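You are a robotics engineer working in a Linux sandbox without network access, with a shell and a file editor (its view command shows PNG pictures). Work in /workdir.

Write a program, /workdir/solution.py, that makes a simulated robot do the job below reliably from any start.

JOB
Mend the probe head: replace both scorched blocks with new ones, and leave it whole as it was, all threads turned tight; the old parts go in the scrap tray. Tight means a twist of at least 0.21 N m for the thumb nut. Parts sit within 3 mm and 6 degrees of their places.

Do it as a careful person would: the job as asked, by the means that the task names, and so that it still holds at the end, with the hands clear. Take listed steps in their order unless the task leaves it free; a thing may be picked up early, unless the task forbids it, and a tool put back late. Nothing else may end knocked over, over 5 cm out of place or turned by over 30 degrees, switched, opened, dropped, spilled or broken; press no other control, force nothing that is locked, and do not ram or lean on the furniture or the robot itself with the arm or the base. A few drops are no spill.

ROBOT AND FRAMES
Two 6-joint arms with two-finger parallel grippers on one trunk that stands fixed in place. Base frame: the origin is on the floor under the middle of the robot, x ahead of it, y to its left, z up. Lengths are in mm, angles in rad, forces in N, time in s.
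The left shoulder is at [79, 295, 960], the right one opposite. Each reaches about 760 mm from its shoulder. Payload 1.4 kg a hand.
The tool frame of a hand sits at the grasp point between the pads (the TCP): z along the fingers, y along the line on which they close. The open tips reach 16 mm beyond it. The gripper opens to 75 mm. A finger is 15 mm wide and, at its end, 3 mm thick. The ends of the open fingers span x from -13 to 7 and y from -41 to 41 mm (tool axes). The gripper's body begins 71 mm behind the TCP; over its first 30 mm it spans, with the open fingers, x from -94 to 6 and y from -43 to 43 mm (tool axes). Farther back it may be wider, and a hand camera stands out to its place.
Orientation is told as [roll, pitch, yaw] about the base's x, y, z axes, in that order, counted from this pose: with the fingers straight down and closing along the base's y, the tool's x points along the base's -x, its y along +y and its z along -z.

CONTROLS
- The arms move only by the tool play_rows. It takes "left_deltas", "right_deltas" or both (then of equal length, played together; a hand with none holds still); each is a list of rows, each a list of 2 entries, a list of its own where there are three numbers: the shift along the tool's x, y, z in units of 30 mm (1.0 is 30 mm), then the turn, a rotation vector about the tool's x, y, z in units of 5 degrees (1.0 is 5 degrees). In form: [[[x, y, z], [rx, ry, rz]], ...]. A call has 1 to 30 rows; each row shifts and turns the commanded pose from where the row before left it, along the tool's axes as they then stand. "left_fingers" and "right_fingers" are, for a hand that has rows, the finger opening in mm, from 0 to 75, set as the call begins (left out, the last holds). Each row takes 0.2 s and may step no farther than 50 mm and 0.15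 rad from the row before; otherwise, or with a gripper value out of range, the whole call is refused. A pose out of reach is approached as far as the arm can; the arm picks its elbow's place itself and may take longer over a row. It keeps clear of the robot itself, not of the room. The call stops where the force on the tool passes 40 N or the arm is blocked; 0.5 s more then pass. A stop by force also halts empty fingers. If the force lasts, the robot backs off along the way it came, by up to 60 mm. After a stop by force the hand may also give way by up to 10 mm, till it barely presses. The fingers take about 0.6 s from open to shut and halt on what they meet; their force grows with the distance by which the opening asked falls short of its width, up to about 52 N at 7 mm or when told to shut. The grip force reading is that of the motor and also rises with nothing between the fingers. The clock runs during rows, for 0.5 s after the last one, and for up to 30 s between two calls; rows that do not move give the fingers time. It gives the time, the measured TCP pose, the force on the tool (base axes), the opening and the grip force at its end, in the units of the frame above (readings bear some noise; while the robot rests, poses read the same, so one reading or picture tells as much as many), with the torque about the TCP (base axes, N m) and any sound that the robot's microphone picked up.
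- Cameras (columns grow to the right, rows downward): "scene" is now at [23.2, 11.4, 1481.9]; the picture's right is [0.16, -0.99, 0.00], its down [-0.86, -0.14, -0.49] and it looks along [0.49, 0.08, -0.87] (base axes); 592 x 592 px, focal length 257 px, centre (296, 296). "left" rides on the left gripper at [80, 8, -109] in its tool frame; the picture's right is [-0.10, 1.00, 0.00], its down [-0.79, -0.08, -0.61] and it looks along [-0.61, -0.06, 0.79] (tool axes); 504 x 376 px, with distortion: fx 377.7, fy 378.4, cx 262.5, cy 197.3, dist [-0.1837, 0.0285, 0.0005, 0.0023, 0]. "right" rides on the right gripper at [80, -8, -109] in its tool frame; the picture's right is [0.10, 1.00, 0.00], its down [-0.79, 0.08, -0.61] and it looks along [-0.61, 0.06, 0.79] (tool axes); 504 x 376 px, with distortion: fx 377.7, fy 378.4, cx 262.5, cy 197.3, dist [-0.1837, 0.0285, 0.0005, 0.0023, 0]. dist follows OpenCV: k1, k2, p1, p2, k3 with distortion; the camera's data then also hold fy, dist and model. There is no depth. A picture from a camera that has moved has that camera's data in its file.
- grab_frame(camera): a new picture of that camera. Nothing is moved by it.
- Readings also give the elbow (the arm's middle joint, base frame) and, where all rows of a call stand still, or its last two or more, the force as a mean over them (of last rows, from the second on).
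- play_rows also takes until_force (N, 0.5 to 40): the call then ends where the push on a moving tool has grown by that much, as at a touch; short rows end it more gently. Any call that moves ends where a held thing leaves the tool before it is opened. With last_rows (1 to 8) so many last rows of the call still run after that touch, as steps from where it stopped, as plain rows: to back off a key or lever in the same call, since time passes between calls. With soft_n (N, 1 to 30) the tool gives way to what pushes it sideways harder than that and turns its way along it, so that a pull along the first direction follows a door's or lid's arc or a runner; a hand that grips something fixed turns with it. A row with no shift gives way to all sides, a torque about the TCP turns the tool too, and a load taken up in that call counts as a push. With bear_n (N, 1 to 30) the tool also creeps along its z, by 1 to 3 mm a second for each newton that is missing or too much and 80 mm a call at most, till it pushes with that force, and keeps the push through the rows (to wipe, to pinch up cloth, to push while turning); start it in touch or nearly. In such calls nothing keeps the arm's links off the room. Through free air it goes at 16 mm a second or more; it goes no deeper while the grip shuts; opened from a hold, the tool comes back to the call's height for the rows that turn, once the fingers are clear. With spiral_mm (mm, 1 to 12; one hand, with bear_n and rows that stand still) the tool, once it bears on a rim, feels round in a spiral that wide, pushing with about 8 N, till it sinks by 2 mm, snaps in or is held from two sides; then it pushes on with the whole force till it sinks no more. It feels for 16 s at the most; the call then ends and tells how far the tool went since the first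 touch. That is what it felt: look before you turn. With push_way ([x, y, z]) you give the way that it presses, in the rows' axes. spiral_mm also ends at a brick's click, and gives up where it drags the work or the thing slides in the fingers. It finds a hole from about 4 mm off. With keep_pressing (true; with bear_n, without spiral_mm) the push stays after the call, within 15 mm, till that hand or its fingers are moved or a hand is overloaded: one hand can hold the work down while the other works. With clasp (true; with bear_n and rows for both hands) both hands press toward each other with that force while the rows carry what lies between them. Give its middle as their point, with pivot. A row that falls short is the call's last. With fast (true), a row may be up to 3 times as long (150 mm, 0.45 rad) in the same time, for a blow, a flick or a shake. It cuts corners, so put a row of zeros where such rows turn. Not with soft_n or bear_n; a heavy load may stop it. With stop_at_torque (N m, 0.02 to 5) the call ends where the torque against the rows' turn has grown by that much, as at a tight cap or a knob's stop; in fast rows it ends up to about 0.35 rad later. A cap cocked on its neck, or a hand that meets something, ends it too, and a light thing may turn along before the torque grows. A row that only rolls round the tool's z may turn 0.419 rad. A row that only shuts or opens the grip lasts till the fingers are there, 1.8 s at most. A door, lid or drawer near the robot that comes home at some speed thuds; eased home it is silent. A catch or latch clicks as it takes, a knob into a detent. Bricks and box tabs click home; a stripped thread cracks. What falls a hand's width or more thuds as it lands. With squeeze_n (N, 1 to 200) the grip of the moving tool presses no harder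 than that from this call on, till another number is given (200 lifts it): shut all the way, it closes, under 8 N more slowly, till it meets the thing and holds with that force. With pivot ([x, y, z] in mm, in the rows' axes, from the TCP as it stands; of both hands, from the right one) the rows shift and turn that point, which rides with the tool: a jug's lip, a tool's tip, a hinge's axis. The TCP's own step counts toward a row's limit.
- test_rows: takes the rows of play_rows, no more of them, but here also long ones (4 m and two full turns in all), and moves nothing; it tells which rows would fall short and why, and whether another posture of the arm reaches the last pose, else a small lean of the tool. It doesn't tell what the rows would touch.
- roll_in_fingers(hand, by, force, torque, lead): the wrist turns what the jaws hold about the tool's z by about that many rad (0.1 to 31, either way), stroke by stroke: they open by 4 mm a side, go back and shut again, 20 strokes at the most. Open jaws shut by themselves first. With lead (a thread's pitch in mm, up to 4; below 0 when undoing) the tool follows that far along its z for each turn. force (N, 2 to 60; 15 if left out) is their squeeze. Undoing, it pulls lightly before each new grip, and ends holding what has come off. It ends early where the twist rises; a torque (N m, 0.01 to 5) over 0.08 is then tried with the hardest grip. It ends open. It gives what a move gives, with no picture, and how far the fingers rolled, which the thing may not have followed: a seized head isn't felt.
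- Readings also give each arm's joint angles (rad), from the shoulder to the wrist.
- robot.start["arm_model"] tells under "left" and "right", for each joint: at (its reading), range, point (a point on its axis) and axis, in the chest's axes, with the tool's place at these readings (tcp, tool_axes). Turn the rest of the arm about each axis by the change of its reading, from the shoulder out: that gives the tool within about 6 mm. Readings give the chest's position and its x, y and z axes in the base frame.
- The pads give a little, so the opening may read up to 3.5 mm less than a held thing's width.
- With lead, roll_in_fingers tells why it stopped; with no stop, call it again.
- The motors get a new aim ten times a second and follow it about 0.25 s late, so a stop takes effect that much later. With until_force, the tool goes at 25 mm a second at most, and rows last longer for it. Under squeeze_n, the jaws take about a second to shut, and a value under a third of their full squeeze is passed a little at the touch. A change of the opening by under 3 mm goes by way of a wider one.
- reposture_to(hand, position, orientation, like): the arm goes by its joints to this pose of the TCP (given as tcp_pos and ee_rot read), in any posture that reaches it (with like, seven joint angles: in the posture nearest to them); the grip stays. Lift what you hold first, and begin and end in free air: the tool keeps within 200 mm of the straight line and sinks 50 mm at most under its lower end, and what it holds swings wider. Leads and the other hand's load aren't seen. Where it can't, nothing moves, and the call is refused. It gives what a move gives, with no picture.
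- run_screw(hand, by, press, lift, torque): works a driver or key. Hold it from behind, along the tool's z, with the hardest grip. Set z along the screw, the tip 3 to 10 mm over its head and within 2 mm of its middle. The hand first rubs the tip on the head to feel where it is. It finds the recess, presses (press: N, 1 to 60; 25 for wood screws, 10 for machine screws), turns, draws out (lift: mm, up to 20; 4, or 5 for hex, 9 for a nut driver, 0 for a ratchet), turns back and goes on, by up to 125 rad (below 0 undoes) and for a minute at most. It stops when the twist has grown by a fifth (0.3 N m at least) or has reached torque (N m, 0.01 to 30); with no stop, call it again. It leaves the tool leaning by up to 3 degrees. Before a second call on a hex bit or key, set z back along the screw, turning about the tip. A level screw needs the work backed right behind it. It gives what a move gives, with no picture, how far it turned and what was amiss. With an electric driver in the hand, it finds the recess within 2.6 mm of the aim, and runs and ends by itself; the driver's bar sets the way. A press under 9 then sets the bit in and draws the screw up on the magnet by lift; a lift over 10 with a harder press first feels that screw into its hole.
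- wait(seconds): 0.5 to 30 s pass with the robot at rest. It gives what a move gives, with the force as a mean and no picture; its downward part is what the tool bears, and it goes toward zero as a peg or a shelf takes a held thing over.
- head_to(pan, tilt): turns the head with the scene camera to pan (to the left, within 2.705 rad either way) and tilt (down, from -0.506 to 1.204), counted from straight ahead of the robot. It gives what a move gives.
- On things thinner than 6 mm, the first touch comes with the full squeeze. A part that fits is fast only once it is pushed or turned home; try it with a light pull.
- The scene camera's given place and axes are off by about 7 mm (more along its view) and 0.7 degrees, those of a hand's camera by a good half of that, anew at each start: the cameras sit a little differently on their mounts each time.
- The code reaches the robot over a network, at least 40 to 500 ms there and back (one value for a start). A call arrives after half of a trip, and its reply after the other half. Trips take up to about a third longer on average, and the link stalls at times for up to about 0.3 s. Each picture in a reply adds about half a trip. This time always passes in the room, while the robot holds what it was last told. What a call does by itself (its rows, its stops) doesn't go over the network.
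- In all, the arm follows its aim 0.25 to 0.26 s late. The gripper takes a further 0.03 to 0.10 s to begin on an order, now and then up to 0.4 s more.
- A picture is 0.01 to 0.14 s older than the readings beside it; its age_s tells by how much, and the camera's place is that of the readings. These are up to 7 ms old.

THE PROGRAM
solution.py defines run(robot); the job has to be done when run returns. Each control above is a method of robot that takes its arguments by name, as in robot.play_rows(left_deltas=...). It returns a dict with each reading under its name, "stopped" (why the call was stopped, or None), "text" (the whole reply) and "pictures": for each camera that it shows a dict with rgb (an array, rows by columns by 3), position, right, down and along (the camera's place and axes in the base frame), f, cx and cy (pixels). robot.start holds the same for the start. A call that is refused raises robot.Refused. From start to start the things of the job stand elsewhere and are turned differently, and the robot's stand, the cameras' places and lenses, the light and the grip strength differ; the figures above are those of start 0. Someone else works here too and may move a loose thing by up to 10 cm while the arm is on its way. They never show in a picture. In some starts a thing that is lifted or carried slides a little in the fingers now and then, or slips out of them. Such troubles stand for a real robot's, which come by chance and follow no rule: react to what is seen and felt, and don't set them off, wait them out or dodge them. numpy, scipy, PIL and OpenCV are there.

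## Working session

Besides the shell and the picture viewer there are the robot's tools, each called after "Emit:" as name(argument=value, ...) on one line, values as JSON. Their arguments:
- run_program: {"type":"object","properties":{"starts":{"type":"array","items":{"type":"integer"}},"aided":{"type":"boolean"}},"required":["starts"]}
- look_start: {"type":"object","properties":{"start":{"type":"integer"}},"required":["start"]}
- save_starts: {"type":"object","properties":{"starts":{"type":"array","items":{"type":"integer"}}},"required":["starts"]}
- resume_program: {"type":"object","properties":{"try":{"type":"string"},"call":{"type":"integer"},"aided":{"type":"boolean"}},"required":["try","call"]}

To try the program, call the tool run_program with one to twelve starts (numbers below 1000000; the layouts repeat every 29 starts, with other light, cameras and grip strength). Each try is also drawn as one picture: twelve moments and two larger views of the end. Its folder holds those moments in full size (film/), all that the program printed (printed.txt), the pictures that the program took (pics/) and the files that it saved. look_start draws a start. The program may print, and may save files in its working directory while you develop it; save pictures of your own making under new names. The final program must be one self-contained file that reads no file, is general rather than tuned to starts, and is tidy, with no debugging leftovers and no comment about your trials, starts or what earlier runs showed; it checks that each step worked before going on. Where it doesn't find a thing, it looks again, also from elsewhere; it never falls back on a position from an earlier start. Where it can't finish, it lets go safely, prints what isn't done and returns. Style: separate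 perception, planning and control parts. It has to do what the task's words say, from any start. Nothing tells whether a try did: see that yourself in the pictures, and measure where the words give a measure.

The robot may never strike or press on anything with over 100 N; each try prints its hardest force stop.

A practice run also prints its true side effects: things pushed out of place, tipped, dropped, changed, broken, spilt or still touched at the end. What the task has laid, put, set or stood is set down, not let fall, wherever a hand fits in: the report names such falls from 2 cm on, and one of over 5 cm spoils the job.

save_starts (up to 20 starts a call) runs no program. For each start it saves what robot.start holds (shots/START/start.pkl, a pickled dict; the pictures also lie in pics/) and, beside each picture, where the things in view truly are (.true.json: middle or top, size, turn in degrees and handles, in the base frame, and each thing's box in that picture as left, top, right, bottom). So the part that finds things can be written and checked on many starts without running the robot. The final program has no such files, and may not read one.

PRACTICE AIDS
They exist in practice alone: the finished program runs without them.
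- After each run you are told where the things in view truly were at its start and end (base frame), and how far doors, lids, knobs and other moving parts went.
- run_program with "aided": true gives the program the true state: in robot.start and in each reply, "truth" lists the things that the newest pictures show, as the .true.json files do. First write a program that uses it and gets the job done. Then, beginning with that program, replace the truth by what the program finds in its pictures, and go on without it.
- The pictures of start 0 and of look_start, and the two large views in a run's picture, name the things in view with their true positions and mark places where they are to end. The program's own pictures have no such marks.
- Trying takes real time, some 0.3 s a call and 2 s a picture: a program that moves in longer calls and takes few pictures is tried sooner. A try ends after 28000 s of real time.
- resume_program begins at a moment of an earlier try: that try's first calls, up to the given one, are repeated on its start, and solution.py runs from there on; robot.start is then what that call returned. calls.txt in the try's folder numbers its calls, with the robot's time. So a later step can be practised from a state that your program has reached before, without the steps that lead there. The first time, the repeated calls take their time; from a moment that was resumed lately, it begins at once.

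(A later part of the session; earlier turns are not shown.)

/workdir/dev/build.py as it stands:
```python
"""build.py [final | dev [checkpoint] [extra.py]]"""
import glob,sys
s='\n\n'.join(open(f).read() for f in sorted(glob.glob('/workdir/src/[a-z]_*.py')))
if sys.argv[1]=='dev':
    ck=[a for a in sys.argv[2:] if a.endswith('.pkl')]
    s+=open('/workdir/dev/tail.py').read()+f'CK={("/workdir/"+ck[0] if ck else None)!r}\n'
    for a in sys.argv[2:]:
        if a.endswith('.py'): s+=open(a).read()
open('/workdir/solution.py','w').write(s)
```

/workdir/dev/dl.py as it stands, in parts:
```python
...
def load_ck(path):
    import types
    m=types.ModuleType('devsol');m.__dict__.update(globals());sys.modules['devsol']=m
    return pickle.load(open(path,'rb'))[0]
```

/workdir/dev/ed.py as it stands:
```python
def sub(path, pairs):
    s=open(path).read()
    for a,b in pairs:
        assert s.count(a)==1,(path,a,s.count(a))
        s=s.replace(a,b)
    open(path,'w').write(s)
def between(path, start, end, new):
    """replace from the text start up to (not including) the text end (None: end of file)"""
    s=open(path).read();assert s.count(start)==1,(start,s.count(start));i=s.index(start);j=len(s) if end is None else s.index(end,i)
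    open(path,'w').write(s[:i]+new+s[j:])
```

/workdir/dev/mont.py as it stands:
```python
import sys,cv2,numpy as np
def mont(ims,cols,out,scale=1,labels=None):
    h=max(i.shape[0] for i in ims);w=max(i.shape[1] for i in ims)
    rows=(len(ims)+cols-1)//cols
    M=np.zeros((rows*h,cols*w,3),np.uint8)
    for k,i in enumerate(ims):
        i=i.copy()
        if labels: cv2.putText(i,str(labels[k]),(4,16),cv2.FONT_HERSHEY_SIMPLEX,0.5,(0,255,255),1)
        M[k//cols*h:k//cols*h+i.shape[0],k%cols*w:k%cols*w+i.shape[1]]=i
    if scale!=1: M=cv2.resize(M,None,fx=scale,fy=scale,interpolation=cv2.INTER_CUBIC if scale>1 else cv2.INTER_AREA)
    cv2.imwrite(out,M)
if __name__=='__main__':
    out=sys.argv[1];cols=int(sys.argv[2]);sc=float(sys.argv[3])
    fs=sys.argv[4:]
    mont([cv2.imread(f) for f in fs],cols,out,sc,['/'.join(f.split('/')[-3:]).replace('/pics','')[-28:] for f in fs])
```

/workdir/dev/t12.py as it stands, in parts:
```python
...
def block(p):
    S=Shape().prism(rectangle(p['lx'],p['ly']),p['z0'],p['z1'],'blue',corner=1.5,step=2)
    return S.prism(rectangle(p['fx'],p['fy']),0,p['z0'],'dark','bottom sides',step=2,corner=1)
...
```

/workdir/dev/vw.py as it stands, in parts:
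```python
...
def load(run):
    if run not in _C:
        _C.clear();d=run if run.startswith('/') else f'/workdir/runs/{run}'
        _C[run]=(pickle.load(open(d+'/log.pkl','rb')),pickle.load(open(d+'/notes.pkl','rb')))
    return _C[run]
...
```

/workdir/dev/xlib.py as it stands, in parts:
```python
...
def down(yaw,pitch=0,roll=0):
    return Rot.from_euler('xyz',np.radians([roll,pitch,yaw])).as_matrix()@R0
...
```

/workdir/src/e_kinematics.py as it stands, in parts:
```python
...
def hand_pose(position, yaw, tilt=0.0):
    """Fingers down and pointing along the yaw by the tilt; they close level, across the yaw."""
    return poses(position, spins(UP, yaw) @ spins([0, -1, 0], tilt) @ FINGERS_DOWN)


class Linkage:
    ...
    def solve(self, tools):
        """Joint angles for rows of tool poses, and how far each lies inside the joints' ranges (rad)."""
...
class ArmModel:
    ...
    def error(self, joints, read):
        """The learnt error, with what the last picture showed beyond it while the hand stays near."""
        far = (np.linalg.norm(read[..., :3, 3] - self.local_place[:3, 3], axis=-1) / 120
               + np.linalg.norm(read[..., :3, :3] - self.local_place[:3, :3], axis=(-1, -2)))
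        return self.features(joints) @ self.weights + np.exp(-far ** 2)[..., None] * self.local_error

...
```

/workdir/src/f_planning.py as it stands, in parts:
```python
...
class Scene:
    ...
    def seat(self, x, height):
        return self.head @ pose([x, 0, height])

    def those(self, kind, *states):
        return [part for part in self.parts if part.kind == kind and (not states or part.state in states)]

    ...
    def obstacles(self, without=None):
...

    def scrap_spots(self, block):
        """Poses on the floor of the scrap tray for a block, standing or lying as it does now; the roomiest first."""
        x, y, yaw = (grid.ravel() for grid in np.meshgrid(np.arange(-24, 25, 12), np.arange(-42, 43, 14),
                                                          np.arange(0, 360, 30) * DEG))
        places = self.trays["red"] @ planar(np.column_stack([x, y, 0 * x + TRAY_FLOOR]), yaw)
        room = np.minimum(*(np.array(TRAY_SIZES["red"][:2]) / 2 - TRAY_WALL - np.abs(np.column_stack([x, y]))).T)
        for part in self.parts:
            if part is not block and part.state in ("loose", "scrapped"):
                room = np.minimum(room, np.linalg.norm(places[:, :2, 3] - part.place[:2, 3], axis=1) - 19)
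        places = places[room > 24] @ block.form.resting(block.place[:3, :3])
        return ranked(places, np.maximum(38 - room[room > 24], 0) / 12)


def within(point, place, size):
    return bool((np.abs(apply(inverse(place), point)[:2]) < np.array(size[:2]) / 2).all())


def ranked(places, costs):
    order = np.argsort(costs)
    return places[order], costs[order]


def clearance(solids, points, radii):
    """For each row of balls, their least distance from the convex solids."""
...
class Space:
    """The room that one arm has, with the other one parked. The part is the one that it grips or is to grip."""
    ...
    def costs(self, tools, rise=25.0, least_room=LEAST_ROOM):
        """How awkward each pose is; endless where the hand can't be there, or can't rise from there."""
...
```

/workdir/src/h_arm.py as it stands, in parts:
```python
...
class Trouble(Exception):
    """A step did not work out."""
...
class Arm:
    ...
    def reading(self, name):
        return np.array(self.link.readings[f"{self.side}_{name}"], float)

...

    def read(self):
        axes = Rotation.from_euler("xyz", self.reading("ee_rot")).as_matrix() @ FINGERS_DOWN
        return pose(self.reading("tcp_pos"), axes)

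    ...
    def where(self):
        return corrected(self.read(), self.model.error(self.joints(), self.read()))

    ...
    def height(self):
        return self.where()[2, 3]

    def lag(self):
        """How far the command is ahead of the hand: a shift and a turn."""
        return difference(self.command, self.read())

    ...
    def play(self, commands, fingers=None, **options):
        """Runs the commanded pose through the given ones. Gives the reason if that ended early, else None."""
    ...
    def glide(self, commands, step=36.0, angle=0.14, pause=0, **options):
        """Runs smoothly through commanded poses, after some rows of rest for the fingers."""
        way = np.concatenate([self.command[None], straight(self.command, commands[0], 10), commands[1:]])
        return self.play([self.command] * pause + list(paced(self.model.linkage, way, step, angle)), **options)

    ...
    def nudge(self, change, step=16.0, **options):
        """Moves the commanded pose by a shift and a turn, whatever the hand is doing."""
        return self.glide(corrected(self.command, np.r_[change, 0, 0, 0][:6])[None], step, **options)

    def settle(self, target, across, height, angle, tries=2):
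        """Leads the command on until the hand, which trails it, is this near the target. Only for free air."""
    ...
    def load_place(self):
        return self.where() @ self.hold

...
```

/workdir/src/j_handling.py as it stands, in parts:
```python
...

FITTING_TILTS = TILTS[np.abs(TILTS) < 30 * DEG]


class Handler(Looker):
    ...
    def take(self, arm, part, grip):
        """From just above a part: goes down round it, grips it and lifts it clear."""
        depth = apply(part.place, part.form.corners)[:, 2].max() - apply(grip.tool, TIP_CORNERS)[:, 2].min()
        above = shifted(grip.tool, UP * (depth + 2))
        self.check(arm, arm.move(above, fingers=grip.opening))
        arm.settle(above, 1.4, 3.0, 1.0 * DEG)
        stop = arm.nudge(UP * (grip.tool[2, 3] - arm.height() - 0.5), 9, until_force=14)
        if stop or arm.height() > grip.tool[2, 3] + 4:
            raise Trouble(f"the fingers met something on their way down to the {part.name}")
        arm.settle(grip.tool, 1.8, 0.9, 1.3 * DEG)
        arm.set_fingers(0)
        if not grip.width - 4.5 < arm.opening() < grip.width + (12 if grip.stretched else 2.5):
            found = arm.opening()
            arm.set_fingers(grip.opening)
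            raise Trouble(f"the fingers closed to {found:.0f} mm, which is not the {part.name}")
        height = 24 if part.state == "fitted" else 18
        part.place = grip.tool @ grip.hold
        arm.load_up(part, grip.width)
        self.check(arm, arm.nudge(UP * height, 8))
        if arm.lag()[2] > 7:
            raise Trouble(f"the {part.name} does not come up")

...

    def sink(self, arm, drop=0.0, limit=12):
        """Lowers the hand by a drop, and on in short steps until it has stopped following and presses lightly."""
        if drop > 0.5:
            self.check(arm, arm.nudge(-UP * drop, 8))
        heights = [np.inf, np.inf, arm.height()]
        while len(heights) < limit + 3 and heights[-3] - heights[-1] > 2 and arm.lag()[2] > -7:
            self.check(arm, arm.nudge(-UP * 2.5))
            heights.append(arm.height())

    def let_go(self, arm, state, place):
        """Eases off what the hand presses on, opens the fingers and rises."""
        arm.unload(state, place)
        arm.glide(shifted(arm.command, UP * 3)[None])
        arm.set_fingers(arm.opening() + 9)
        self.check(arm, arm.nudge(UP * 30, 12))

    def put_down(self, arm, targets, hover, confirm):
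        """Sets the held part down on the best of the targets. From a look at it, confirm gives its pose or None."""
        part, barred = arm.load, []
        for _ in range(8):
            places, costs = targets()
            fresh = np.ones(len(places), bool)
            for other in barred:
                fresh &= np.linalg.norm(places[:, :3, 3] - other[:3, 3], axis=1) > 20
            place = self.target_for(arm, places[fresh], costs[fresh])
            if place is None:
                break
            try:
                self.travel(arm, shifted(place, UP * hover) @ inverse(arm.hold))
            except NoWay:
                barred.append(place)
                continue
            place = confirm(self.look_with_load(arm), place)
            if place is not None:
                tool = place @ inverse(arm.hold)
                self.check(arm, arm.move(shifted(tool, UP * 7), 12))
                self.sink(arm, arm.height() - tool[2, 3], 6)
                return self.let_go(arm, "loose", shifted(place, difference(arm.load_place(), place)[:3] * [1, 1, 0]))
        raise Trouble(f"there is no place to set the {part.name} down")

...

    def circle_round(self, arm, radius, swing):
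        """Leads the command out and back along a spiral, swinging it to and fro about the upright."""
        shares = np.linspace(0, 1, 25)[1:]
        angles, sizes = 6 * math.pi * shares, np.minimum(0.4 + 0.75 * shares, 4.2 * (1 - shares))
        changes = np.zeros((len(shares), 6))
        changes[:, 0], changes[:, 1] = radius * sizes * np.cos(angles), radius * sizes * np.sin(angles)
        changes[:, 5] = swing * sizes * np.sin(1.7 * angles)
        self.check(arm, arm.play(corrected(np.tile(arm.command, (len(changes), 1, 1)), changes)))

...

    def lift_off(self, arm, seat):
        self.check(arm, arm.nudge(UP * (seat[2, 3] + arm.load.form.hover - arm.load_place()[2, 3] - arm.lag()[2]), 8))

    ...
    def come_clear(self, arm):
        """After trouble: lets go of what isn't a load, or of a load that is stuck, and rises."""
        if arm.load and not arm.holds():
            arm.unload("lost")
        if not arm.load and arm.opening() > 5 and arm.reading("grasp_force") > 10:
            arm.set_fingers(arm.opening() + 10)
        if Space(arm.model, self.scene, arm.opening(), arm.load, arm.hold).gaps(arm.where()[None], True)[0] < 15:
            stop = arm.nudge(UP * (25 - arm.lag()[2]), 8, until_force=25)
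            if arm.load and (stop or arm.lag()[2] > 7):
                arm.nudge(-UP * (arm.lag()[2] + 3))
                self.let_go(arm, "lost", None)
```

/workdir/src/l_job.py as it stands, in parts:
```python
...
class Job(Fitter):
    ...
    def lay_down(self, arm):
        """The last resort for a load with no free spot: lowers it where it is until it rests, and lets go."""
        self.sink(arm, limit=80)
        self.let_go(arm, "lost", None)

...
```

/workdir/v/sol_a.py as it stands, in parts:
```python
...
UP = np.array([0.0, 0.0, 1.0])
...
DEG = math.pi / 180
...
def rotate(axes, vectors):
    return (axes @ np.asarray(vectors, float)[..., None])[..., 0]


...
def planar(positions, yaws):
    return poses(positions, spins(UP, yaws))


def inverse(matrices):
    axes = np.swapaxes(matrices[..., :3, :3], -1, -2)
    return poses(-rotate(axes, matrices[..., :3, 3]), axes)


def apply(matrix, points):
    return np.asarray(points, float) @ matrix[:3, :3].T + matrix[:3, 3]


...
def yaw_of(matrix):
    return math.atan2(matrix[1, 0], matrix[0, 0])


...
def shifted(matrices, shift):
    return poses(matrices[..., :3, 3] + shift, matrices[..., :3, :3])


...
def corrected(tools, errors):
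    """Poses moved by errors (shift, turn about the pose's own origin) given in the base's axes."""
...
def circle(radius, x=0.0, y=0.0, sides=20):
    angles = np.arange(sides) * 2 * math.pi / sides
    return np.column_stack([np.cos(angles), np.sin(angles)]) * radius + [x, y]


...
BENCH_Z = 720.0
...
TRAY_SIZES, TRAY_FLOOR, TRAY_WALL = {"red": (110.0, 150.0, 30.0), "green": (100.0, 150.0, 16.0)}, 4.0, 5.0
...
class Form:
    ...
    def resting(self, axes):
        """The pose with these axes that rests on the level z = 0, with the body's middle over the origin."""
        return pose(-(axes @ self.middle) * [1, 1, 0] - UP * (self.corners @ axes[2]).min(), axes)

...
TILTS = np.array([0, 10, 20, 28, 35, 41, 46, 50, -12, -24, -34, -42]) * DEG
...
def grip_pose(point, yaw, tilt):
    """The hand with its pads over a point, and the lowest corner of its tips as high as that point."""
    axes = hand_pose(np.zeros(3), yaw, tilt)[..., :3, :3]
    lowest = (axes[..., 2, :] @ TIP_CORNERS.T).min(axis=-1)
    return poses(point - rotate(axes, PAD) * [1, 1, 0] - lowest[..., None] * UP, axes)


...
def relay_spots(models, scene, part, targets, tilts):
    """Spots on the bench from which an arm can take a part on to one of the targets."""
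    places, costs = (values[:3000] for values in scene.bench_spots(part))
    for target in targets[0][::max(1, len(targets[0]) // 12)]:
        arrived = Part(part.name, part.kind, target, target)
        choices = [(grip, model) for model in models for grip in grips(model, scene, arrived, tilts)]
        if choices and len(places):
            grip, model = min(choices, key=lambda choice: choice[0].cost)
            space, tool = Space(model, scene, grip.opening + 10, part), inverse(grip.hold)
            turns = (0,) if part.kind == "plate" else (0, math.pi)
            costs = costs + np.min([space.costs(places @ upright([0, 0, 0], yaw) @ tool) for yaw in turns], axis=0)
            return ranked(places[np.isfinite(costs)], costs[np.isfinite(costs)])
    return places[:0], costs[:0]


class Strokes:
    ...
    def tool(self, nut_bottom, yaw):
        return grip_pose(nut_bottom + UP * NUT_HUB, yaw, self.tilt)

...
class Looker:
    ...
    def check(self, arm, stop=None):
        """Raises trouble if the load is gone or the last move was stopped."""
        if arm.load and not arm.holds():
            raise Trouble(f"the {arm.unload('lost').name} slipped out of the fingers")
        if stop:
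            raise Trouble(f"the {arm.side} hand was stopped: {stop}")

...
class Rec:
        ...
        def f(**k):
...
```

```bash
cd /workdir; cat > dev/a_tmp.py <<'E'
from ed import *
J='/workdir/src/j_handling.py'
sub('/workdir/src/h_arm.py',[('''    def read(self):
''','''    def push(self):
        """How hard the hand presses down."""
        return float(self.reading("ft_force")[2])

    def read(self):
''')])
sub(J,[
('FITTING_TILTS = TILTS[np.abs(TILTS) < 30 * DEG]\n','FITTING_TILTS = TILTS[np.abs(TILTS) < 30 * DEG]\nLIGHT_TOUCH, SETTING_PUSH, SEATING_PUSH, STUCK_PULL = 3.5, 6.5, 10.0, 14.0\n'),
('''        if arm.lag()[2] > 7:
            raise Trouble(f"the {part.name} does not come up")''','''        if arm.push() < -STUCK_PULL:
            raise Trouble(f"the {part.name} does not come up")'''),
('''        arm.glide(shifted(arm.command, UP * 3)[None])
''','''        arm.nudge(UP * np.clip(arm.push() / 4, 0.5, 3))
'''),
('''                self.sink(arm, arm.height() - tool[2, 3], 6)
''','''                self.sink(arm, SETTING_PUSH, arm.height() - tool[2, 3])
                if arm.height() > tool[2, 3] + 10:
                    barred.append(place)
                    self.check(arm, arm.nudge(UP * hover, 8))
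                    continue
'''),
('''            stop = arm.nudge(UP * (25 - arm.lag()[2]), 8, until_force=25)
            if arm.load and (stop or arm.lag()[2] > 7):
                arm.nudge(-UP * (arm.lag()[2] + 3))
                self.let_go(arm, "lost", None)''','''            start = arm.height()
            stop = arm.nudge(UP * (25 - arm.lag()[2]), 8, until_force=25)
            if arm.load and ("force" in (stop or "") or arm.push() < -STUCK_PULL):
                self.sink(arm, LIGHT_TOUCH, arm.height() - start)
                self.let_go(arm, "lost", None)'''),
])
between(J,'    def sink(self','    def let_go','''    def sink(self, arm, force, drop=0.0, beyond=16.0):
        """Lowers the hand by most of a drop, and on in short steps until it presses with a force."""
        lowest = arm.height() - drop - beyond
        if drop > 4.5:
            arm.nudge(UP * (3 - drop), 8, until_force=14)
        for _ in range(round(beyond)):
            self.check(arm)
            if arm.push() >= force or arm.height() < lowest or arm.nudge(-UP * (2.0 if arm.push() < 3 else 1.3)):
                break
        self.check(arm)

''')
between(J,'    def circle_round(self','    def lift_off','''    def circle_round(self, arm, radius=4.0):
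        """Leads the command out and back along a spiral, swinging a part that isn't round to and fro."""
        shares = np.linspace(0, 1, 25)[1:]
        angles, sizes = 6 * math.pi * shares, np.minimum(0.4 + 0.75 * shares, 4.2 * (1 - shares))
        changes = np.zeros((len(shares), 6))
        changes[:, 0], changes[:, 1] = radius * sizes * np.cos(angles), radius * sizes * np.sin(angles)
        changes[:, 5] = (0 if arm.load.form.round else 1.2 * DEG) * sizes * np.sin(1.7 * angles)
        self.check(arm, arm.play(corrected(np.tile(arm.command, (len(changes), 1, 1)), changes)))

    def feel_in(self, arm, seat):
        """Lowers the aligned part onto its seat. Where it catches, it is tried again a little to each side."""
        form = arm.load.form
        force = SETTING_PUSH if form.round else SEATING_PUSH

        def rise():
            """How far the part is above its seat, allowing for the hand's give."""
            return arm.load_place()[2, 3] - seat[2, 3] + 0.06 * max(arm.push(), 0)

        self.sink(arm, force, rise() - form.rim, form.rim + 10)
        for offset in np.vstack([[0, 0], circle(1.7, sides=5)[[0, 2, 4, 1, 3]]]):
            if rise() < min(3.0, 0.55 * form.rim):
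                return True
            self.check(arm, arm.nudge(UP * (2 + arm.push() / 3.5)))
            if rise() > form.rim - 1:
                aside = (seat - arm.load_place())[:2, 3] + offset
                arm.settle(shifted(arm.where(), np.r_[aside, 0]), 0.6, 4.0, 1.0 * DEG)
            self.sink(arm, LIGHT_TOUCH, beyond=form.rim + 10)
            if rise() > min(3.0, 0.55 * form.rim):
                self.circle_round(arm)
            self.sink(arm, force, beyond=form.rim + 10)
        return rise() < min(3.0, 0.55 * form.rim)

''')
sub('/workdir/src/l_job.py',[('self.sink(arm, limit=80)','self.sink(arm, SETTING_PUSH, arm.height() - BENCH_Z)')])
E
cd dev; python a_tmp.py; cd ..; cat dev/mock.py; cat dev/events.py
```

```text
"""crude offline stand-in for the robot: kinematics, painter's renderer, toy contact. For logic errors only."""
from plan1 import *
RGB=dict(orange=(190,112,38),brass=(150,112,32),beige=(135,130,100),grey=(90,90,90),blue=(30,72,130),bench=(48,74,93),green=(30,82,43),red=(120,30,28),dark=(30,29,28),brown=(52,42,32),white=(150,150,145))
def prism_faces(outline,lo,hi,col):
    o=np.asarray(outline,float);n=len(o);F=[(np.column_stack([o,[hi]*n]),col),(np.column_stack([o,[lo]*n])[::-1],col)]
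    for a,b in zip(o,np.roll(o,-1,0)): F.append((np.array([[*a,lo],[*b,lo],[*b,hi],[*a,hi]]),col))
    return F
def flat(o,z,col): return [(np.column_stack([o,[z]*len(o)]),col)]
def faces(kind):
    if kind=='nut': return [prism_faces(circle(9,sides=12),0,5.5,'brass'),prism_faces(circle(14.6,sides=12),5.5,17,'brass'),flat(circle(4.3),17.01,'dark')]
    if kind=='plate': return [prism_faces(rectangle(224,52),0,8,'orange')]+[flat(rectangle(25.6,13.6,x),8.01,'dark') for x in SOCKET_X]+[flat(circle(4.4,x),8.01,'dark') for x in STUD_X]
    c='blue' if kind=='new' else 'brown'
    return [prism_faces(rectangle(22,14),0,7,c),prism_faces(rectangle(29.3,23.3),7,22.2,c)]+[prism_faces(rectangle(1.5,1.5,x,y),22.2,38,'brass') for x in(-9,-3,3,9) for y in(-3.5,3.5)]
class Refused(Exception): pass
class Mock:
    Refused=Refused
    def __init__(s,start,seed=0,events=None):
        s.d=pickle.load(open(f'/workdir/shots/{start}/start.pkl','rb'));s.S=scene_of(start);s.rng=np.random.default_rng(seed)
        if 'green' not in s.S.trays:
            a,b=[p.place[:3,3] for p in s.S.those('new','loose')];s.S.trays['green']=upright([*((a+b)/2)[:2],720],math.atan2(*(a-b)[1::-1])+math.pi/2)
        s.M={m.side:m for m in models_of(start)};s.t=0;s.events=events;s.pan=(0,1.0);s.ncalls=0;s.npics=0
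        for m in s.M.values(): m.weights=s.rng.normal(size=len(m.weights))*0.8;m.weights[-6:]*=.3
        s.cmd={h:readpose(s.d,h) for h in s.M};s.cur=dict(s.cmd);s.w={h:75. for h in s.M};s.held={h:None for h in s.M};s.T={h:0. for h in s.M}
        s.cam={h:inverse(s.cmd[h])@Picture(s.d['pictures'][h]).given_pose for h in s.M}
        s.camerr={h:pose(s.rng.normal(size=3)*[2,2,4]) for h in s.M}
        for p in s.S.parts: p.thread=p.kind=='nut';p.over=12.
        s.start={**s.d,**s.reply()};s.start['pictures']=s.d['pictures']
    def true(s,h,read=None):
        read=s.cur[h] if read is None else read
        return corrected(read,s.M[h].features(s.M[h].linkage.solve(read)[0])@s.M[h].weights)
    def reply(s,stop=None,text=''):
        o=dict(stopped=stop,text=text,clock=round(s.t,1),pictures={})
        for h in s.M:
            T=s.cur[h];q=s.M[h].linkage.solve(T)[0]
            o.update({h+'_tcp_pos':T[:3,3].round(1).tolist(),h+'_ee_rot':Rotation.from_matrix(T[:3,:3]@FINGERS_DOWN).as_euler('xyz').tolist(),h+'_joint angles':np.insert(q,2,0).tolist(),h+'_gripper_width':round(s.w[h],1),h+'_ft_force':(difference(T,s.cmd[h])[:3]*2.3).round(1).tolist(),h+'_torque':[0,0,s.T[h]],h+'_grasp_force':52.*bool(s.held[h])})
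        return o
    def head_to(s,pan,tilt): s.pan=(pan,tilt);s.t+=1;return s.reply()
    def wait(s,seconds): s.t+=seconds;return s.reply()
    def floor(s,p):
        L=apply(inverse(s.S.head),p.place[:3,3])
        if abs(L[0])<118 and abs(L[1])<50:
            if p.kind=='plate': return 720+(33 if np.hypot(*L[:2])<1.5 else 53)
            if p.kind=='nut':
                r=np.hypot(abs(L[0])-94,L[1]);return 720+(49.4 if r<1.2 else 53 if r<9 else 41 if abs(L[1])<26 else 15)
            return 720+(8 if np.hypot(np.abs(L[0]-np.array(SOCKET_X)).min(),L[1])<1.5 else 15)
        return 720+(4 if s.S.tray_at(p.place[:3,3]) else 0)
    def drop(s,h):
        p=s.held[h][0];s.held[h]=None
        if not p.thread:
            z=s.floor(p);low=apply(p.place,p.form.corners)[:,2].min()
            if low-z>3: print('MOCK fall',p.name,round(low-z,1))
            r=max(p.form.rests,key=lambda r:r[2,:3]@(p.place[2,:3]*np.sign([r[2,0]*p.place[2,0]+1e-9,r[2,1]*p.place[2,1]+1e-9,1])))
            if lean_of(p.place)<.3: p.place=upright([*p.place[:2,3],z],yaw_of(p.place))
            else: p.place=shifted(p.place,UP*(z-low))
    def play_rows(s,**k):
        h='left' if 'left_deltas' in k else 'right';rows=k[h+'_deltas'];f=k.get(h+'_fingers');s.ncalls+=1
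        if not 1<=len(rows)<=30: raise Refused('rows')
        m=3 if k.get('fast') else 1
        for a,b in rows:
            if np.linalg.norm(a)*30>50*m or np.linalg.norm(b)*5*DEG>.15*m: raise Refused(f'step {np.linalg.norm(a)*30:.0f} {np.linalg.norm(b)*5*DEG:.2f}')
        if s.events: s.events(s,h)
        s.t+=.7;s.T[h]=0
        if f is not None:
            if s.held[h] and f>s.w[h]+1: s.drop(h)
            if not s.held[h]:
                T=s.true(h);old=s.w[h];s.w[h]=f
                for p in s.S.parts:
                    L=inverse(T)@p.place;c=apply(L,p.form.middle);wd=28.5 if p.kind=='nut' else p.form.size[np.abs(L[1,:3]).argmax()]
                    if np.abs(c-PAD)[[0,2]].max()<11 and abs(c[1])<(old-wd)/2+2 and f<wd<old+1:
                        if p.state=='fitted' and abs(c[1])>3: print('MOCK off-centre grip',p.name,c)
                        L[1,3]-=c[1];s.held[h]=[p,squared(L)];s.w[h]=wd-1;break
        for a,b in rows:
            s.t+=.2;c=s.cmd[h]@pose(np.array(a)*30,turn(np.array(b)*5*DEG))
            if s.M[h].linkage.solve(c)[1]<-.01: s.cmd[h]=s.cur[h];return s.reply(None,'out of reach')
            s.cmd[h]=c;s.cur[h]=c;T=s.true(h)
            if s.held[h]:
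                p,L=s.held[h];P=T@L
                if p.thread:
                    d=wrap(yaw_of(P)-yaw_of(p.place));z=p.place[2,3];stud=p.place[:2,3]
                    if d>0 and p.over>0: p.over-=d/DEG
                    else: z+=d*PITCH/2/math.pi
                    if z<761: p.over=max(p.over,0)+(761-z)/PITCH*360;z=761
                    p.place=upright([*stud,z],yaw_of(P));s.T[h]=max(0,p.over)*.035*(d<0)
                    if np.linalg.norm(P[:2,3]-stud)>4: print('MOCK nut strain',P[:2,3]-stud)
                    s.cur[h]=shifted(c,UP*(z-P[2,3])*.7)
                    if z>769.3: p.thread=False
                    if s.T[h]>k.get('stop_at_torque',9): s.cmd[h]=s.cur[h];return s.reply('the torque grew by the amount asked')
                else:
                    old=p.place;ol=apply(inverse(s.S.head),old[:3,3]);rim,xs={'plate':(53,[0]),'nut':(53,STUD_X)}.get(p.kind,(15,SOCKET_X))
                    x=min(xs,key=lambda x:abs(x-ol[0]))
                    if np.hypot(ol[0]-x,ol[1])<1.6 and ol[2]<rim-.2: P=shifted(P,(s.S.seat(x,0)-P)[:3,3]*[1,1,0])
                    p.place=P;z=s.floor(p)
                    if lean_of(P)>.3: z+=P[2,3]-apply(P,p.form.corners)[:,2].min()
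                    if P[2,3]<z:
                        s.cur[h]=shifted(c,UP*(z-P[2,3])*.7);p.place=shifted(P,UP*(z-P[2,3]))
                        if p.kind=='nut' and abs(z-769.4)<.01 and wrap(yaw_of(P)-yaw_of(old))<-.05: p.thread=True;p.over=0;p.place=upright([*min((n.seat[:2,3] for n in s.S.those('nut')),key=lambda q:np.linalg.norm(q-P[:2,3])),769.2],yaw_of(P))
            S=s.S;keep=S.parts;S.parts=[q for q in keep if not(s.held[h] and q is s.held[h][0])]
            g=Space(s.M[h],S,s.w[h],s.held[h] and s.held[h][0]).gaps(T[None])[0];S.parts=keep
            if g<-4.5: print('MOCK touch',h,round(g,1),apply(inverse(S.head),T[:3,3]))
        return s.reply()
    def grab_frame(s,camera):
        s.t+=.2;s.npics+=1;d=dict(s.d['pictures'][camera]);S=s.S
        if camera=='scene':
            A=spins(UP,s.pan[0])@spins([0,1,0],s.pan[1])@np.array([[0,0,1],[-1,0,0],[0,-1,0.]]);given=pose(d['position'],A);C=shifted(given,[4,-3,5])
        else: given=s.cur[camera]@s.cam[camera];C=s.true(camera)@s.cam[camera]@s.camerr[camera]
        d.update(position=given[:3,3],right=given[:3,0],down=given[:3,1],along=given[:3,2])
        pic=Picture(d);Ci=inverse(C);k=2;im=np.full((pic.height*k,pic.width*k,3),(110,108,100),np.uint8)
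        def paint(group,P):
            for pts,col in group:
                W=apply(P,pts);n=unit(np.cross(W[1]-W[0],W[2]-W[1]))
                if n@(C[:3,3]-W[0])<=0: continue
                Q=apply(Ci,np.concatenate([np.linspace(a,b,int(np.linalg.norm(b-a)/15)+2) for a,b in zip(W,np.roll(W,-1,0))]))
                cv2.fillPoly(im,[((pic.project(Q)*k+(k-1)/2)*16).astype(np.int32)],tuple(float(c*(.62+.38*n[2]+.1*n[0])) for c in RGB[col]),cv2.LINE_8,4)
        for x in range(-900,470,137):
            for y in range(-200,400,150): paint(flat(rectangle(137,150,x+68.5,y+75),0,'bench'),S.head)
        lo,hi=np.r_[0,LEAFLET_FRONT],np.r_[0,LEAFLET_TOP];hf=np.array([210,0,0]);paint([(np.array([lo-hf,lo+hf,hi+hf,hi-hf]),'white')],S.leaflet)
        for c,P in S.trays.items():
            l,w,hh=TRAY_SIZES[c];paint(prism_faces(rectangle(l,w),0,hh,c),P)
        for g in(prism_faces(rectangle(280,24),0,3,'grey'),prism_faces(rectangle(236,115,0,-7.5),0,5.7,'grey'),prism_faces(rectangle(236,100),6,15,'beige'),*[flat(rectangle(22.8,14.8,x),15.01,'grey') for x in SOCKET_X],*[prism_faces(circle(8,x),15,33,'grey')+prism_faces(circle(4,x),33,53,'grey') for x in STUD_X]): paint(g,S.head)
        for p in sorted(S.parts,key=lambda p:(round(p.place[2,3]/6),-np.linalg.norm(p.place[:3,3]-C[:3,3]))):
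            for i,g in enumerate(faces(p.kind)):
                if not(i==0 and p.kind in('old','new') and abs(p.place[2,3]-728)<1): paint(g,p.place)
        if camera=='scene': paint(prism_faces(rectangle(300,800),870,893,'grey'),np.eye(4))
        else:
            for c,r in finger_polygons(camera,s.w[camera]):
                ring_=np.vstack([c,r,c[:1]]);Q=apply(Ci@s.true(camera),np.concatenate([np.linspace(a,b,6) for a,b in zip(ring_,ring_[1:])]))
                cv2.fillPoly(im,[((pic.project(Q)*k+(k-1)/2)*16).astype(np.int32)],RGB['dark'],cv2.LINE_8,4)
        im=cv2.resize(im,None,fx=1/k,fy=1/k,interpolation=cv2.INTER_AREA)
        d['rgb']=np.clip(im+s.rng.normal(size=im.shape)*1.5,0,255).astype(np.uint8)
        return dict(stopped=None,text='taken',pictures={camera:d})
    def report(s):
        H=inverse(s.S.head);print('END t',round(s.t),'calls',s.ncalls,'pics',s.npics)
        print('   '+' | '.join(f"{p.name} {'RED' if s.S.tray_at(p.place[:3,3])=='red' else (H@p.place)[:3,3].round().astype(int)}"+(f' T{p.over*.035:.2f}' if p.thread else '') for p in s.S.parts))
if __name__=='__main__':
    import os,importlib.util
    import traceback
    src=open(os.environ.get('SOL','/workdir/solution.py')).read()
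    for st in sys.argv[1:]:
        os.makedirs(f'/workdir/v/m/{st}{os.environ.get("EV","")}',exist_ok=True);os.chdir(f'/workdir/v/m/{st}{os.environ.get("EV","")}');open('sol.py','w').write(src)
        sp=importlib.util.spec_from_file_location('sol',os.path.abspath('sol.py'));m=importlib.util.module_from_spec(sp);sp.loader.exec_module(m)
        R=Mock(int(st)%29,seed=int(st));t0=time.time();print('START',st)
        if os.environ.get('EV'): import events;R.events=events.make(os.environ['EV'],int(st))
        try: m.run(R)
        except Exception: traceback.print_exc(file=sys.stdout)
        R.report();print('cpu',round(time.time()-t0),flush=True)
"""mock troubles: EV=slip:<kind>:<rest>[:<nth travel call>] | move:<kind>"""
from dl import *
def make(spec,seed):
    rng=np.random.default_rng(seed);a=spec.split(':');st=dict(n=0,done=False)
    def ev(s,h):
        if st['done']: return
        if a[0]=='slip' and s.held[h] and s.held[h][0].kind==a[1] and not s.held[h][0].thread:
            p=s.held[h][0];st['n']+=1
            if st['n']>=int(a[3]):
                st['done']=True;s.held[h]=None;s.w[h]=0
                p.place=shifted(p.place,[*rng.normal(size=2)*(25 if a[1]!='plate' else 3),0]);z=s.floor(p)
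                p.place=upright([*p.place[:2,3],z],rng.uniform(0,6.28) if a[1]!='plate' else yaw_of(p.place))@p.form.rests[int(a[2])]
                print('EVENT slip',p.name,apply(inverse(s.S.head),p.place[:3,3]).round(),round(lean_of(p.place)/DEG))
        if a[0]=='move' and s.t>float(a[2]) and not any(s.held.values()):
            st['done']=True;d=unit(np.r_[rng.normal(size=2),0])*rng.uniform(50,100)
            if a[1] in TRAYS:
                old=s.S.trays[a[1]];s.S.move_tray(a[1],shifted(old,d))
            else:
                p=s.S.those(a[1])[0];p.place=shifted(p.place,d)
            print('EVENT move',a[1],d.round())
    return ev
```

```bash
cd /workdir; python dev/build.py dev; cp solution.py v/sol_a.py; cd dev; (SOL=/workdir/v/sol_a.py python mock.py 5 22 26 14 > ../v/m1.txt 2>&1 &) ; SOL=/workdir/v/sol_a.py python mock.py 34 51 23 17 > ../v/m2.txt 2>&1; sleep 20; cut -c1-250 ../v/m1.txt ../v/m2.txt | head -80
```

```text
START 5
Could not scrap the block from socket 3: no hand can take the block from socket 3 to its place.
Could not scrap the block from socket 3: no hand can take the block from socket 3 to its place.
Could not scrap the block from socket 3: no hand can take the block from socket 3 to its place.
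Could not scrap the block from socket 3: no hand can take the block from socket 3 to its place.
Could not scrap the block from socket 3: no hand can take the block from socket 3 to its place.
Not done: the scorched blocks replaced; the old blocks in the scrap tray; the guard plate in its seat; the left thumb nut tight; the right thumb nut tight.
END t 385 calls 177 pics 31
   nutA [-180   72    0] | nutB [196 -72   0] | plate [  16 -132    0] | b0 RED | b1 [-19   0   8] | b2 [19  0  8] | b3 [57  0  8] | spare [-57   0   8] | spare [285  80   4]
cpu 67
START 22
The probe head is mended.
END t 748 calls 365 pics 59
   nutA [-94   0  41] T0.42 | nutB [94  0 41] T0.42 | plate [ 0  0 33] | b0 RED | b1 [-19   0   8] | b2 RED | b3 [57  0  8] | spare [-57   0   8] | spare [19  0  8]
cpu 76
START 26
The probe head is mended.
END t 724 calls 346 pics 57
   nutA [-94   0  41] T0.42 | nutB [94  0 41] T0.42 | plate [ 0  0 33] | b0 RED | b1 [-19   0   8] | b2 RED | b3 [57  0  8] | spare [-57   0   8] | spare [19  0  8]
cpu 59
START 14
The probe head is mended.
END t 737 calls 350 pics 58
   nutA [-94   0  41] T0.42 | nutB [94  0 41] T0.42 | plate [ 0  0 33] | b0 RED | b1 [-19   0   8] | b2 RED | b3 [57  0  8] | spare [-57   0   8] | spare [19  0  8]
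cpu 59
START 34
The probe head is mended.
END t 760 calls 366 pics 60
   nutA [-94   0  41] T0.42 | nutB [94  0 41] T0.42 | plate [ 0  0 33] | b0 RED | b1 [-19   0   8] | b2 RED | b3 [57  0  8] | spare [-57   0   8] | spare [19  0  8]
cpu 66
START 51
The probe head is mended.
END t 758 calls 359 pics 59
   nutA [-94   0  41] T0.42 | nutB [94  0 41] T0.42 | plate [ 0  0 33] | b0 RED | b1 [-19   0   8] | b2 RED | b3 [57  0  8] | spare [-57   0   8] | spare [19  0  8]
cpu 75
START 23
The probe head is mended.
END t 694 calls 335 pics 55
   nutA [-94   0  41] T0.42 | nutB [94  0 41] T0.42 | plate [ 0  0 33] | b0 RED | b1 [-19   0   8] | b2 RED | b3 [57  0  8] | spare [-57   0   8] | spare [19  0  8]
cpu 56
START 17
The probe head is mended.
END t 781 calls 374 pics 61
   nutA [-94   0  41] T0.42 | nutB [94  0 41] T0.42 | plate [ 0  0 33] | b0 RED | b1 [-19   0   8] | b2 RED | b3 [57  0  8] | spare [-57   0   8] | spare [19  0  8]
cpu 74
```

```bash
cd /workdir; for f in $(grep -l "Not done" v/ev/*.txt); do echo "== $f"; grep -v "^MOCK touch" $f | uniq -c | cut -c1-200 | head -12; done
```

```text
== v/ev/move:red:300_5.txt
      1 START 5
      1 EVENT move red [-39. -65.   0.]
      1 Could not scrap the block from socket 1: there is no place to set the block from socket 1 down.
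      5 Could not scrap the block from socket 3: no hand can take the block from socket 3 to its place.
      1 Not done: the scorched blocks replaced; the old blocks in the scrap tray; the guard plate in its seat; the left thumb nut tight; the right thumb nut tight.
      1 END t 401 calls 177 pics 33
      1    nutA [-180   72    0] | nutB [196 -72   0] | plate [  16 -132    0] | b0 RED | b1 [-19   0   8] | b2 [19  0  8] | b3 [57  0  8] | spare [-57   0   8] | spare [285  80   4]
      1 cpu 53
== v/ev/slip:new:1:3_12.txt
      1 START 12
      1 EVENT slip spare [-12. -11.  21.] 55
      1 Could not fit the spare block 1: the spare block 1 slipped out of the fingers.
      5 Could not find the spare block 1: the spare block 1 is not to be found.
      1 Not done: the scorched blocks replaced; the guard plate in its seat; the left thumb nut tight; the right thumb nut tight.
      1 END t 638 calls 238 pics 81
      1    nutA [-180  -72    0] | nutB [ 178 -119    0] | plate [  -1 -132    0] | b0 RED | b1 [-19   0   8] | b2 RED | b3 [57  0  8] | spare [-12 -11  21] | spare [19  0  8]
      1 cpu 97
== v/ev/slip:new:4:2_10.txt
      1 START 10
      1 EVENT slip spare [209. -27.  19.] 90
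      1 Could not fit the spare block 1: the spare block 1 slipped out of the fingers.
      5 Could not find the spare block 1: the spare block 1 is not to be found.
      1 Not done: the scorched blocks replaced; the guard plate in its seat; the left thumb nut tight; the right thumb nut tight.
      1 END t 611 calls 236 pics 83
      1    nutA [-195  -24    0] | nutB [ 180 -120    0] | plate [   0 -132    0] | b0 RED | b1 [-19   0   8] | b2 RED | b3 [57  0  8] | spare [209 -27  19] | spare [-57   0   8]
      1 cpu 86
== v/ev/slip:nut:2:2_8.txt
      1 START 8
      1 EVENT slip nutA [-91. -58.  14.] 90
      1 Could not unscrew the left thumb nut: the left thumb nut slipped out of the fingers.
      5 Could not stand the left thumb nut on the bench: no hand can take the left thumb nut.
      5 Could not screw the left thumb nut on tight: no hand can take the left thumb nut to its place.
      1 Not done: the left thumb nut tight.
      1 END t 770 calls 352 pics 61
      1    nutA [-91 -58  14] | nutB [94  0 41] T0.42 | plate [ 0  0 33] | b0 RED | b1 [-19   0   8] | b2 RED | b3 [57  0  8] | spare [19  0  8] | spare [-57   0   8]
      1 cpu 60
== v/ev/slip:nut:3:1_0.txt
      1 START 0
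      1 EVENT slip nutA [-89.  -0.  70.] 180
      1 Could not unscrew the left thumb nut: the left thumb nut slipped out of the fingers.
      1 MOCK off-centre grip nutA [-1.35  4.69 12.66]
      5 Could not screw the left thumb nut on tight: the left thumb nut does not catch its thread.
      1 Not done: the left thumb nut tight.
      1 END t 1389 calls 739 pics 123
      1    nutA [-196  -48   17] | nutB [94  0 41] T0.46 | plate [ 0  0 33] | b0 RED | b1 [-19   0   8] | b2 RED | b3 [57  0  8] | spare [19  0  8] | spare [-57   0   8]
      1 cpu 73
== v/ev/slip:nut:3:2_16.txt
      1 START 16
      1 EVENT slip nutA [-116.    1.   58.] 180
      1 Could not unscrew the left thumb nut: the left thumb nut slipped out of the fingers.
      5 Could not find the left thumb nut: the left thumb nut is not to be found.
      1 Not done: the left thumb nut tight.
      1 END t 956 calls 369 pics 126
      1    nutA [-116    1   58] | nutB [94  0 41] T0.42 | plate [ 0  0 33] | b0 RED | b1 [-19   0   8] | b2 RED | b3 [57  0  8] | spare [-57   0   8] | spare [19  0  8]
      1 cpu 123
== v/ev/slip:nut:3:2_23.txt
      1 START 23
      1 EVENT slip nutA [-99.  14.  58.] 180
      1 Could not unscrew the left thumb nut: the left thumb nut slipped out of the fingers.
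      5 Could not screw the left thumb nut on tight: the left thumb nut does not catch its thread.
      1 Not done: the left thumb nut tight.
      1 END t 1173 calls 620 pics 110
      1    nutA [-208  117   17] | nutB [94  0 41] T0.42 | plate [ 0  0 33] | b0 RED | b1 [-19   0   8] | b2 RED | b3 [57  0  8] | spare [-57   0   8] | spare [19  0  8]
      1 cpu 62
== v/ev/slip:nut:3:2_5.txt
      1 START 5
      1 EVENT slip nutA [-85. -37.  32.] 180
      1 Could not unscrew the left thumb nut: the left thumb nut slipped out of the fingers.
      5 Could not screw the left thumb nut on tight: the left thumb nut does not catch its thread.
      1 Not done: the left thumb nut tight.
      1 END t 1235 calls 672 pics 115
      1    nutA [-180   72   17] | nutB [94  0 41] T0.42 | plate [ 0  0 33] | b0 RED | b1 [-19   0   8] | b2 RED | b3 [57  0  8] | spare [-57   0   8] | spare [19  0  8]
      1 cpu 75
== v/ev/slip:plate:0:2_6.txt
      1 START 6
      1 EVENT slip plate [-2.  6. 53.] 0
      1 Could not take the guard plate off: the guard plate slipped out of the fingers.
      5 Could not stand the guard plate on the bench: no hand can take the guard plate.
      5 Could not find the scorched blocks: the two scorched blocks can't be told from the others.
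      1 Not done: the scorched blocks replaced; the old blocks in the scrap tray; the guard plate in its seat; the left thumb nut tight; the right thumb nut tight.
      1 END t 531 calls 185 pics 46
      1    nutA [-300   25    0] | nutB [ 195 -145    0] | plate [-2  6 53] | b0 [-57   0   8] | b1 [-19   0   8] | b2 [19  0  8] | b3 [57  0  8] | spare [264 -47   4] | spare [210  40   4]
      1 cpu 35
```

```bash
cd /workdir; ls v/m/5/ | head -30; cat > dev/a_tmp.py <<'E'
from dl import *
import os
cks=sorted((int(f[3:-4]) for f in os.listdir('../v/m/5') if f.startswith('ck_')),key=lambda n:os.path.getmtime(f'../v/m/5/ck_{n}.pkl'))
J=load_ck(f'../v/m/5/ck_{cks[-1]}.pkl');S=J.scene;T=S.trays['red'];print(T[:3,3],yaw_of(T)/DEG)
b=S.those('old','fitted')[0];o=S.those('old','scrapped')[0];print(apply(inverse(T),o.place[:3,3]));S.parts.remove(o)
for m in J.models:
  print(m.side,'err',m.error(m.linkage.solve(hand_pose([230,100,760],0))[0],hand_pose([230,100,760],0))[:3])
  for y in range(-54,55,12):
    row=[]
    for x in range(-32,33,8):
        p=apply(T,[x,y,4+7.]);tools=grip_pose(p,(np.arange(0,360,15)*DEG)[:,None],TILTS).reshape(-1,4,4)
        c=Space(m,S,32,b).costs(tools);row.append('%3d/%.1f'%(np.isfinite(c).sum(),min(c.min(),9)))
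    print(y,apply(T,[0,y,0])[:2].round(),' '.join(row))
E
cd dev; python a_tmp.py
```

```text
ck_0.pkl
ck_130.pkl
ck_151.pkl
ck_152.pkl
ck_153.pkl
ck_154.pkl
ck_155.pkl
ck_156.pkl
ck_157.pkl
ck_158.pkl
ck_159.pkl
ck_168.pkl
ck_171.pkl
ck_175.pkl
ck_178.pkl
ck_192.pkl
ck_194.pkl
ck_203.pkl
ck_204.pkl
ck_205.pkl
ck_206.pkl
ck_207.pkl
ck_208.pkl
ck_211.pkl
ck_213.pkl
ck_214.pkl
ck_216.pkl
ck_239.pkl
ck_241.pkl
ck_280.pkl
[192.98 122.96 720.  ] -43.98998413182578
[12.27 27.87  4.  ]
left err [2.31 6.76 1.76]
-54 [155.  84.]   0/9.0   0/9.0   0/9.0   0/9.0   0/9.0   0/9.0   0/9.0   0/9.0   0/9.0
-42 [164.  93.]   0/9.0   0/9.0   0/9.0   0/9.0   0/9.0   1/1.5   0/9.0   1/2.2   0/9.0
-30 [172. 101.]   0/9.0   0/9.0   0/9.0   0/9.0   1/1.5   1/1.5   0/9.0   2/1.0   0/9.0
-18 [180. 110.]   0/9.0   0/9.0   1/1.5   0/9.0   2/1.3   8/1.3   2/0.9   3/1.0   0/9.0
-6 [189. 119.]   0/9.0   0/9.0   2/1.4   1/1.4   7/0.9  10/0.7   3/0.7   5/0.8   1/1.0
6 [197. 127.]   0/9.0   3/1.3   3/1.1   6/0.9   9/0.8  12/0.6   5/0.4  10/0.5   1/1.0
18 [205. 136.]   0/9.0   6/1.0   7/0.7   3/0.9   8/0.5  13/0.4  11/0.3  13/0.2   2/0.7
30 [214. 145.]   2/0.7   7/0.7  12/0.6   9/0.5  15/0.4  21/0.1  19/0.3  30/0.2   2/0.7
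42 [222. 153.]   2/0.7   8/0.5   9/0.4   9/0.4  13/0.1  20/0.0  27/0.0  29/0.2   4/0.7
54 [230. 162.]   0/9.0   0/9.0   0/9.0   0/9.0   0/9.0   1/1.5   1/1.3   2/0.6   0/9.0
right err [-9.18 17.15  0.62]
-54 [155.  84.]   0/9.0   0/9.0   0/9.0   0/9.0   0/9.0   0/9.0   0/9.0   0/9.0   0/9.0
-42 [164.  93.]   0/9.0   0/9.0   0/9.0   0/9.0   0/9.0   1/1.5   0/9.0   1/1.7   0/9.0
-30 [172. 101.]   0/9.0   0/9.0   0/9.0   0/9.0   2/1.5   2/1.4   0/9.0   1/1.7   0/9.0
-18 [180. 110.]   0/9.0   0/9.0   1/1.5   0/9.0   1/1.5   5/1.3   0/9.0   1/1.7   0/9.0
-6 [189. 119.]   0/9.0   1/1.6   2/1.5   0/9.0   3/0.9   5/0.7   0/9.0   1/1.7   2/1.0
6 [197. 127.]   0/9.0   1/1.1   2/1.5   0/9.0   3/0.9   3/0.7   0/9.0   3/1.0   3/1.0
18 [205. 136.]   0/9.0   4/1.0   5/0.7   0/9.0   4/0.9   7/0.4   6/0.2  16/0.0   6/0.7
30 [214. 145.]   3/0.8   4/0.7   5/0.7   2/0.5   7/0.4  18/0.4  21/0.0  26/0.0   8/0.5
42 [222. 153.]   2/0.8   5/0.7   5/0.4   7/0.4  19/0.1  24/0.1  27/0.1  29/0.1   8/0.2
54 [230. 162.]   0/9.0   0/9.0   0/9.0   0/9.0   0/9.0   0/9.0   0/9.0   0/9.0   0/9.0
```

```bash
cd /workdir; cat > dev/a_tmp.py <<'E'
from ed import *
between('/workdir/src/f_planning.py','    def scrap_spots(','\n\ndef within','''    def scrap_spots(self, block):
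        """Poses in the scrap tray for a block, standing or lying as it does now: roomy ones near a corner first."""
        x, y, yaw = (grid.ravel() for grid in np.meshgrid(np.arange(-32, 33, 8), np.arange(-50, 51, 10),
                                                          np.arange(0, 360, 30) * DEG))
        places = self.trays["red"] @ planar(np.column_stack([x, y, 0 * x + TRAY_FLOOR]), yaw)
        places = places @ block.form.resting(block.place[:3, :3])
        outlines = (rotate(places[:, None, :3, :3], block.form.corners) + places[:, None, :3, 3]) * [1, 1, 0]
        room = clearance(self.obstacles(block).solids, outlines + UP * (BENCH_Z + 20), 0)
        costs = np.maximum(15 - room, 0) / 10 + (60 - np.hypot(x, y)) / 200
        return ranked(places[room > 6], costs[room > 6])
''')
sub('/workdir/src/g_grasps.py',[('len(targets[0]) // 12)','len(targets[0]) // 100)')])
E
cd dev; python a_tmp.py; cd ..; python dev/build.py dev; cp solution.py v/sol_a.py; cd dev; (SOL=/workdir/v/sol_a.py python mock.py 5 22 63 > ../v/m1.txt 2>&1 &) ; SOL=/workdir/v/sol_a.py python mock.py 34 92 80 > ../v/m2.txt 2>&1; sleep 15; cut -c1-250 ../v/m1.txt ../v/m2.txt | grep -v nutA | head -80
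```

```text
START 5
The probe head is mended.
END t 756 calls 363 pics 60
cpu 78
START 22
Could not scrap the block from socket 3: there is no place to set the block from socket 3 down.
Could not scrap the block from socket 3: there is no free way for the right hand.
MOCK touch right -8.3 [-264.39   61.54   78.08]
MOCK touch right -10.7 [-264.38   61.59   80.43]
MOCK touch right -10.7 [-263.01   58.43   80.45]
MOCK touch right -10.7 [-260.72   53.02   80.49]
MOCK touch right -9.5 [-257.85   46.29   80.53]
Could not scrap the block from socket 3: there is no place to set the block from socket 3 down.
Could not scrap the block from socket 3: there is no place to set the block from socket 3 down.
Could not scrap the block from socket 3: there is no place to set the block from socket 3 down.
Not done: the old blocks in the scrap tray.
END t 831 calls 419 pics 65
cpu 107
START 34
The probe head is mended.
END t 750 calls 362 pics 60
cpu 74
START 92
The probe head is mended.
END t 749 calls 364 pics 60
cpu 72
START 80
The probe head is mended.
END t 753 calls 359 pics 59
cpu 58
```

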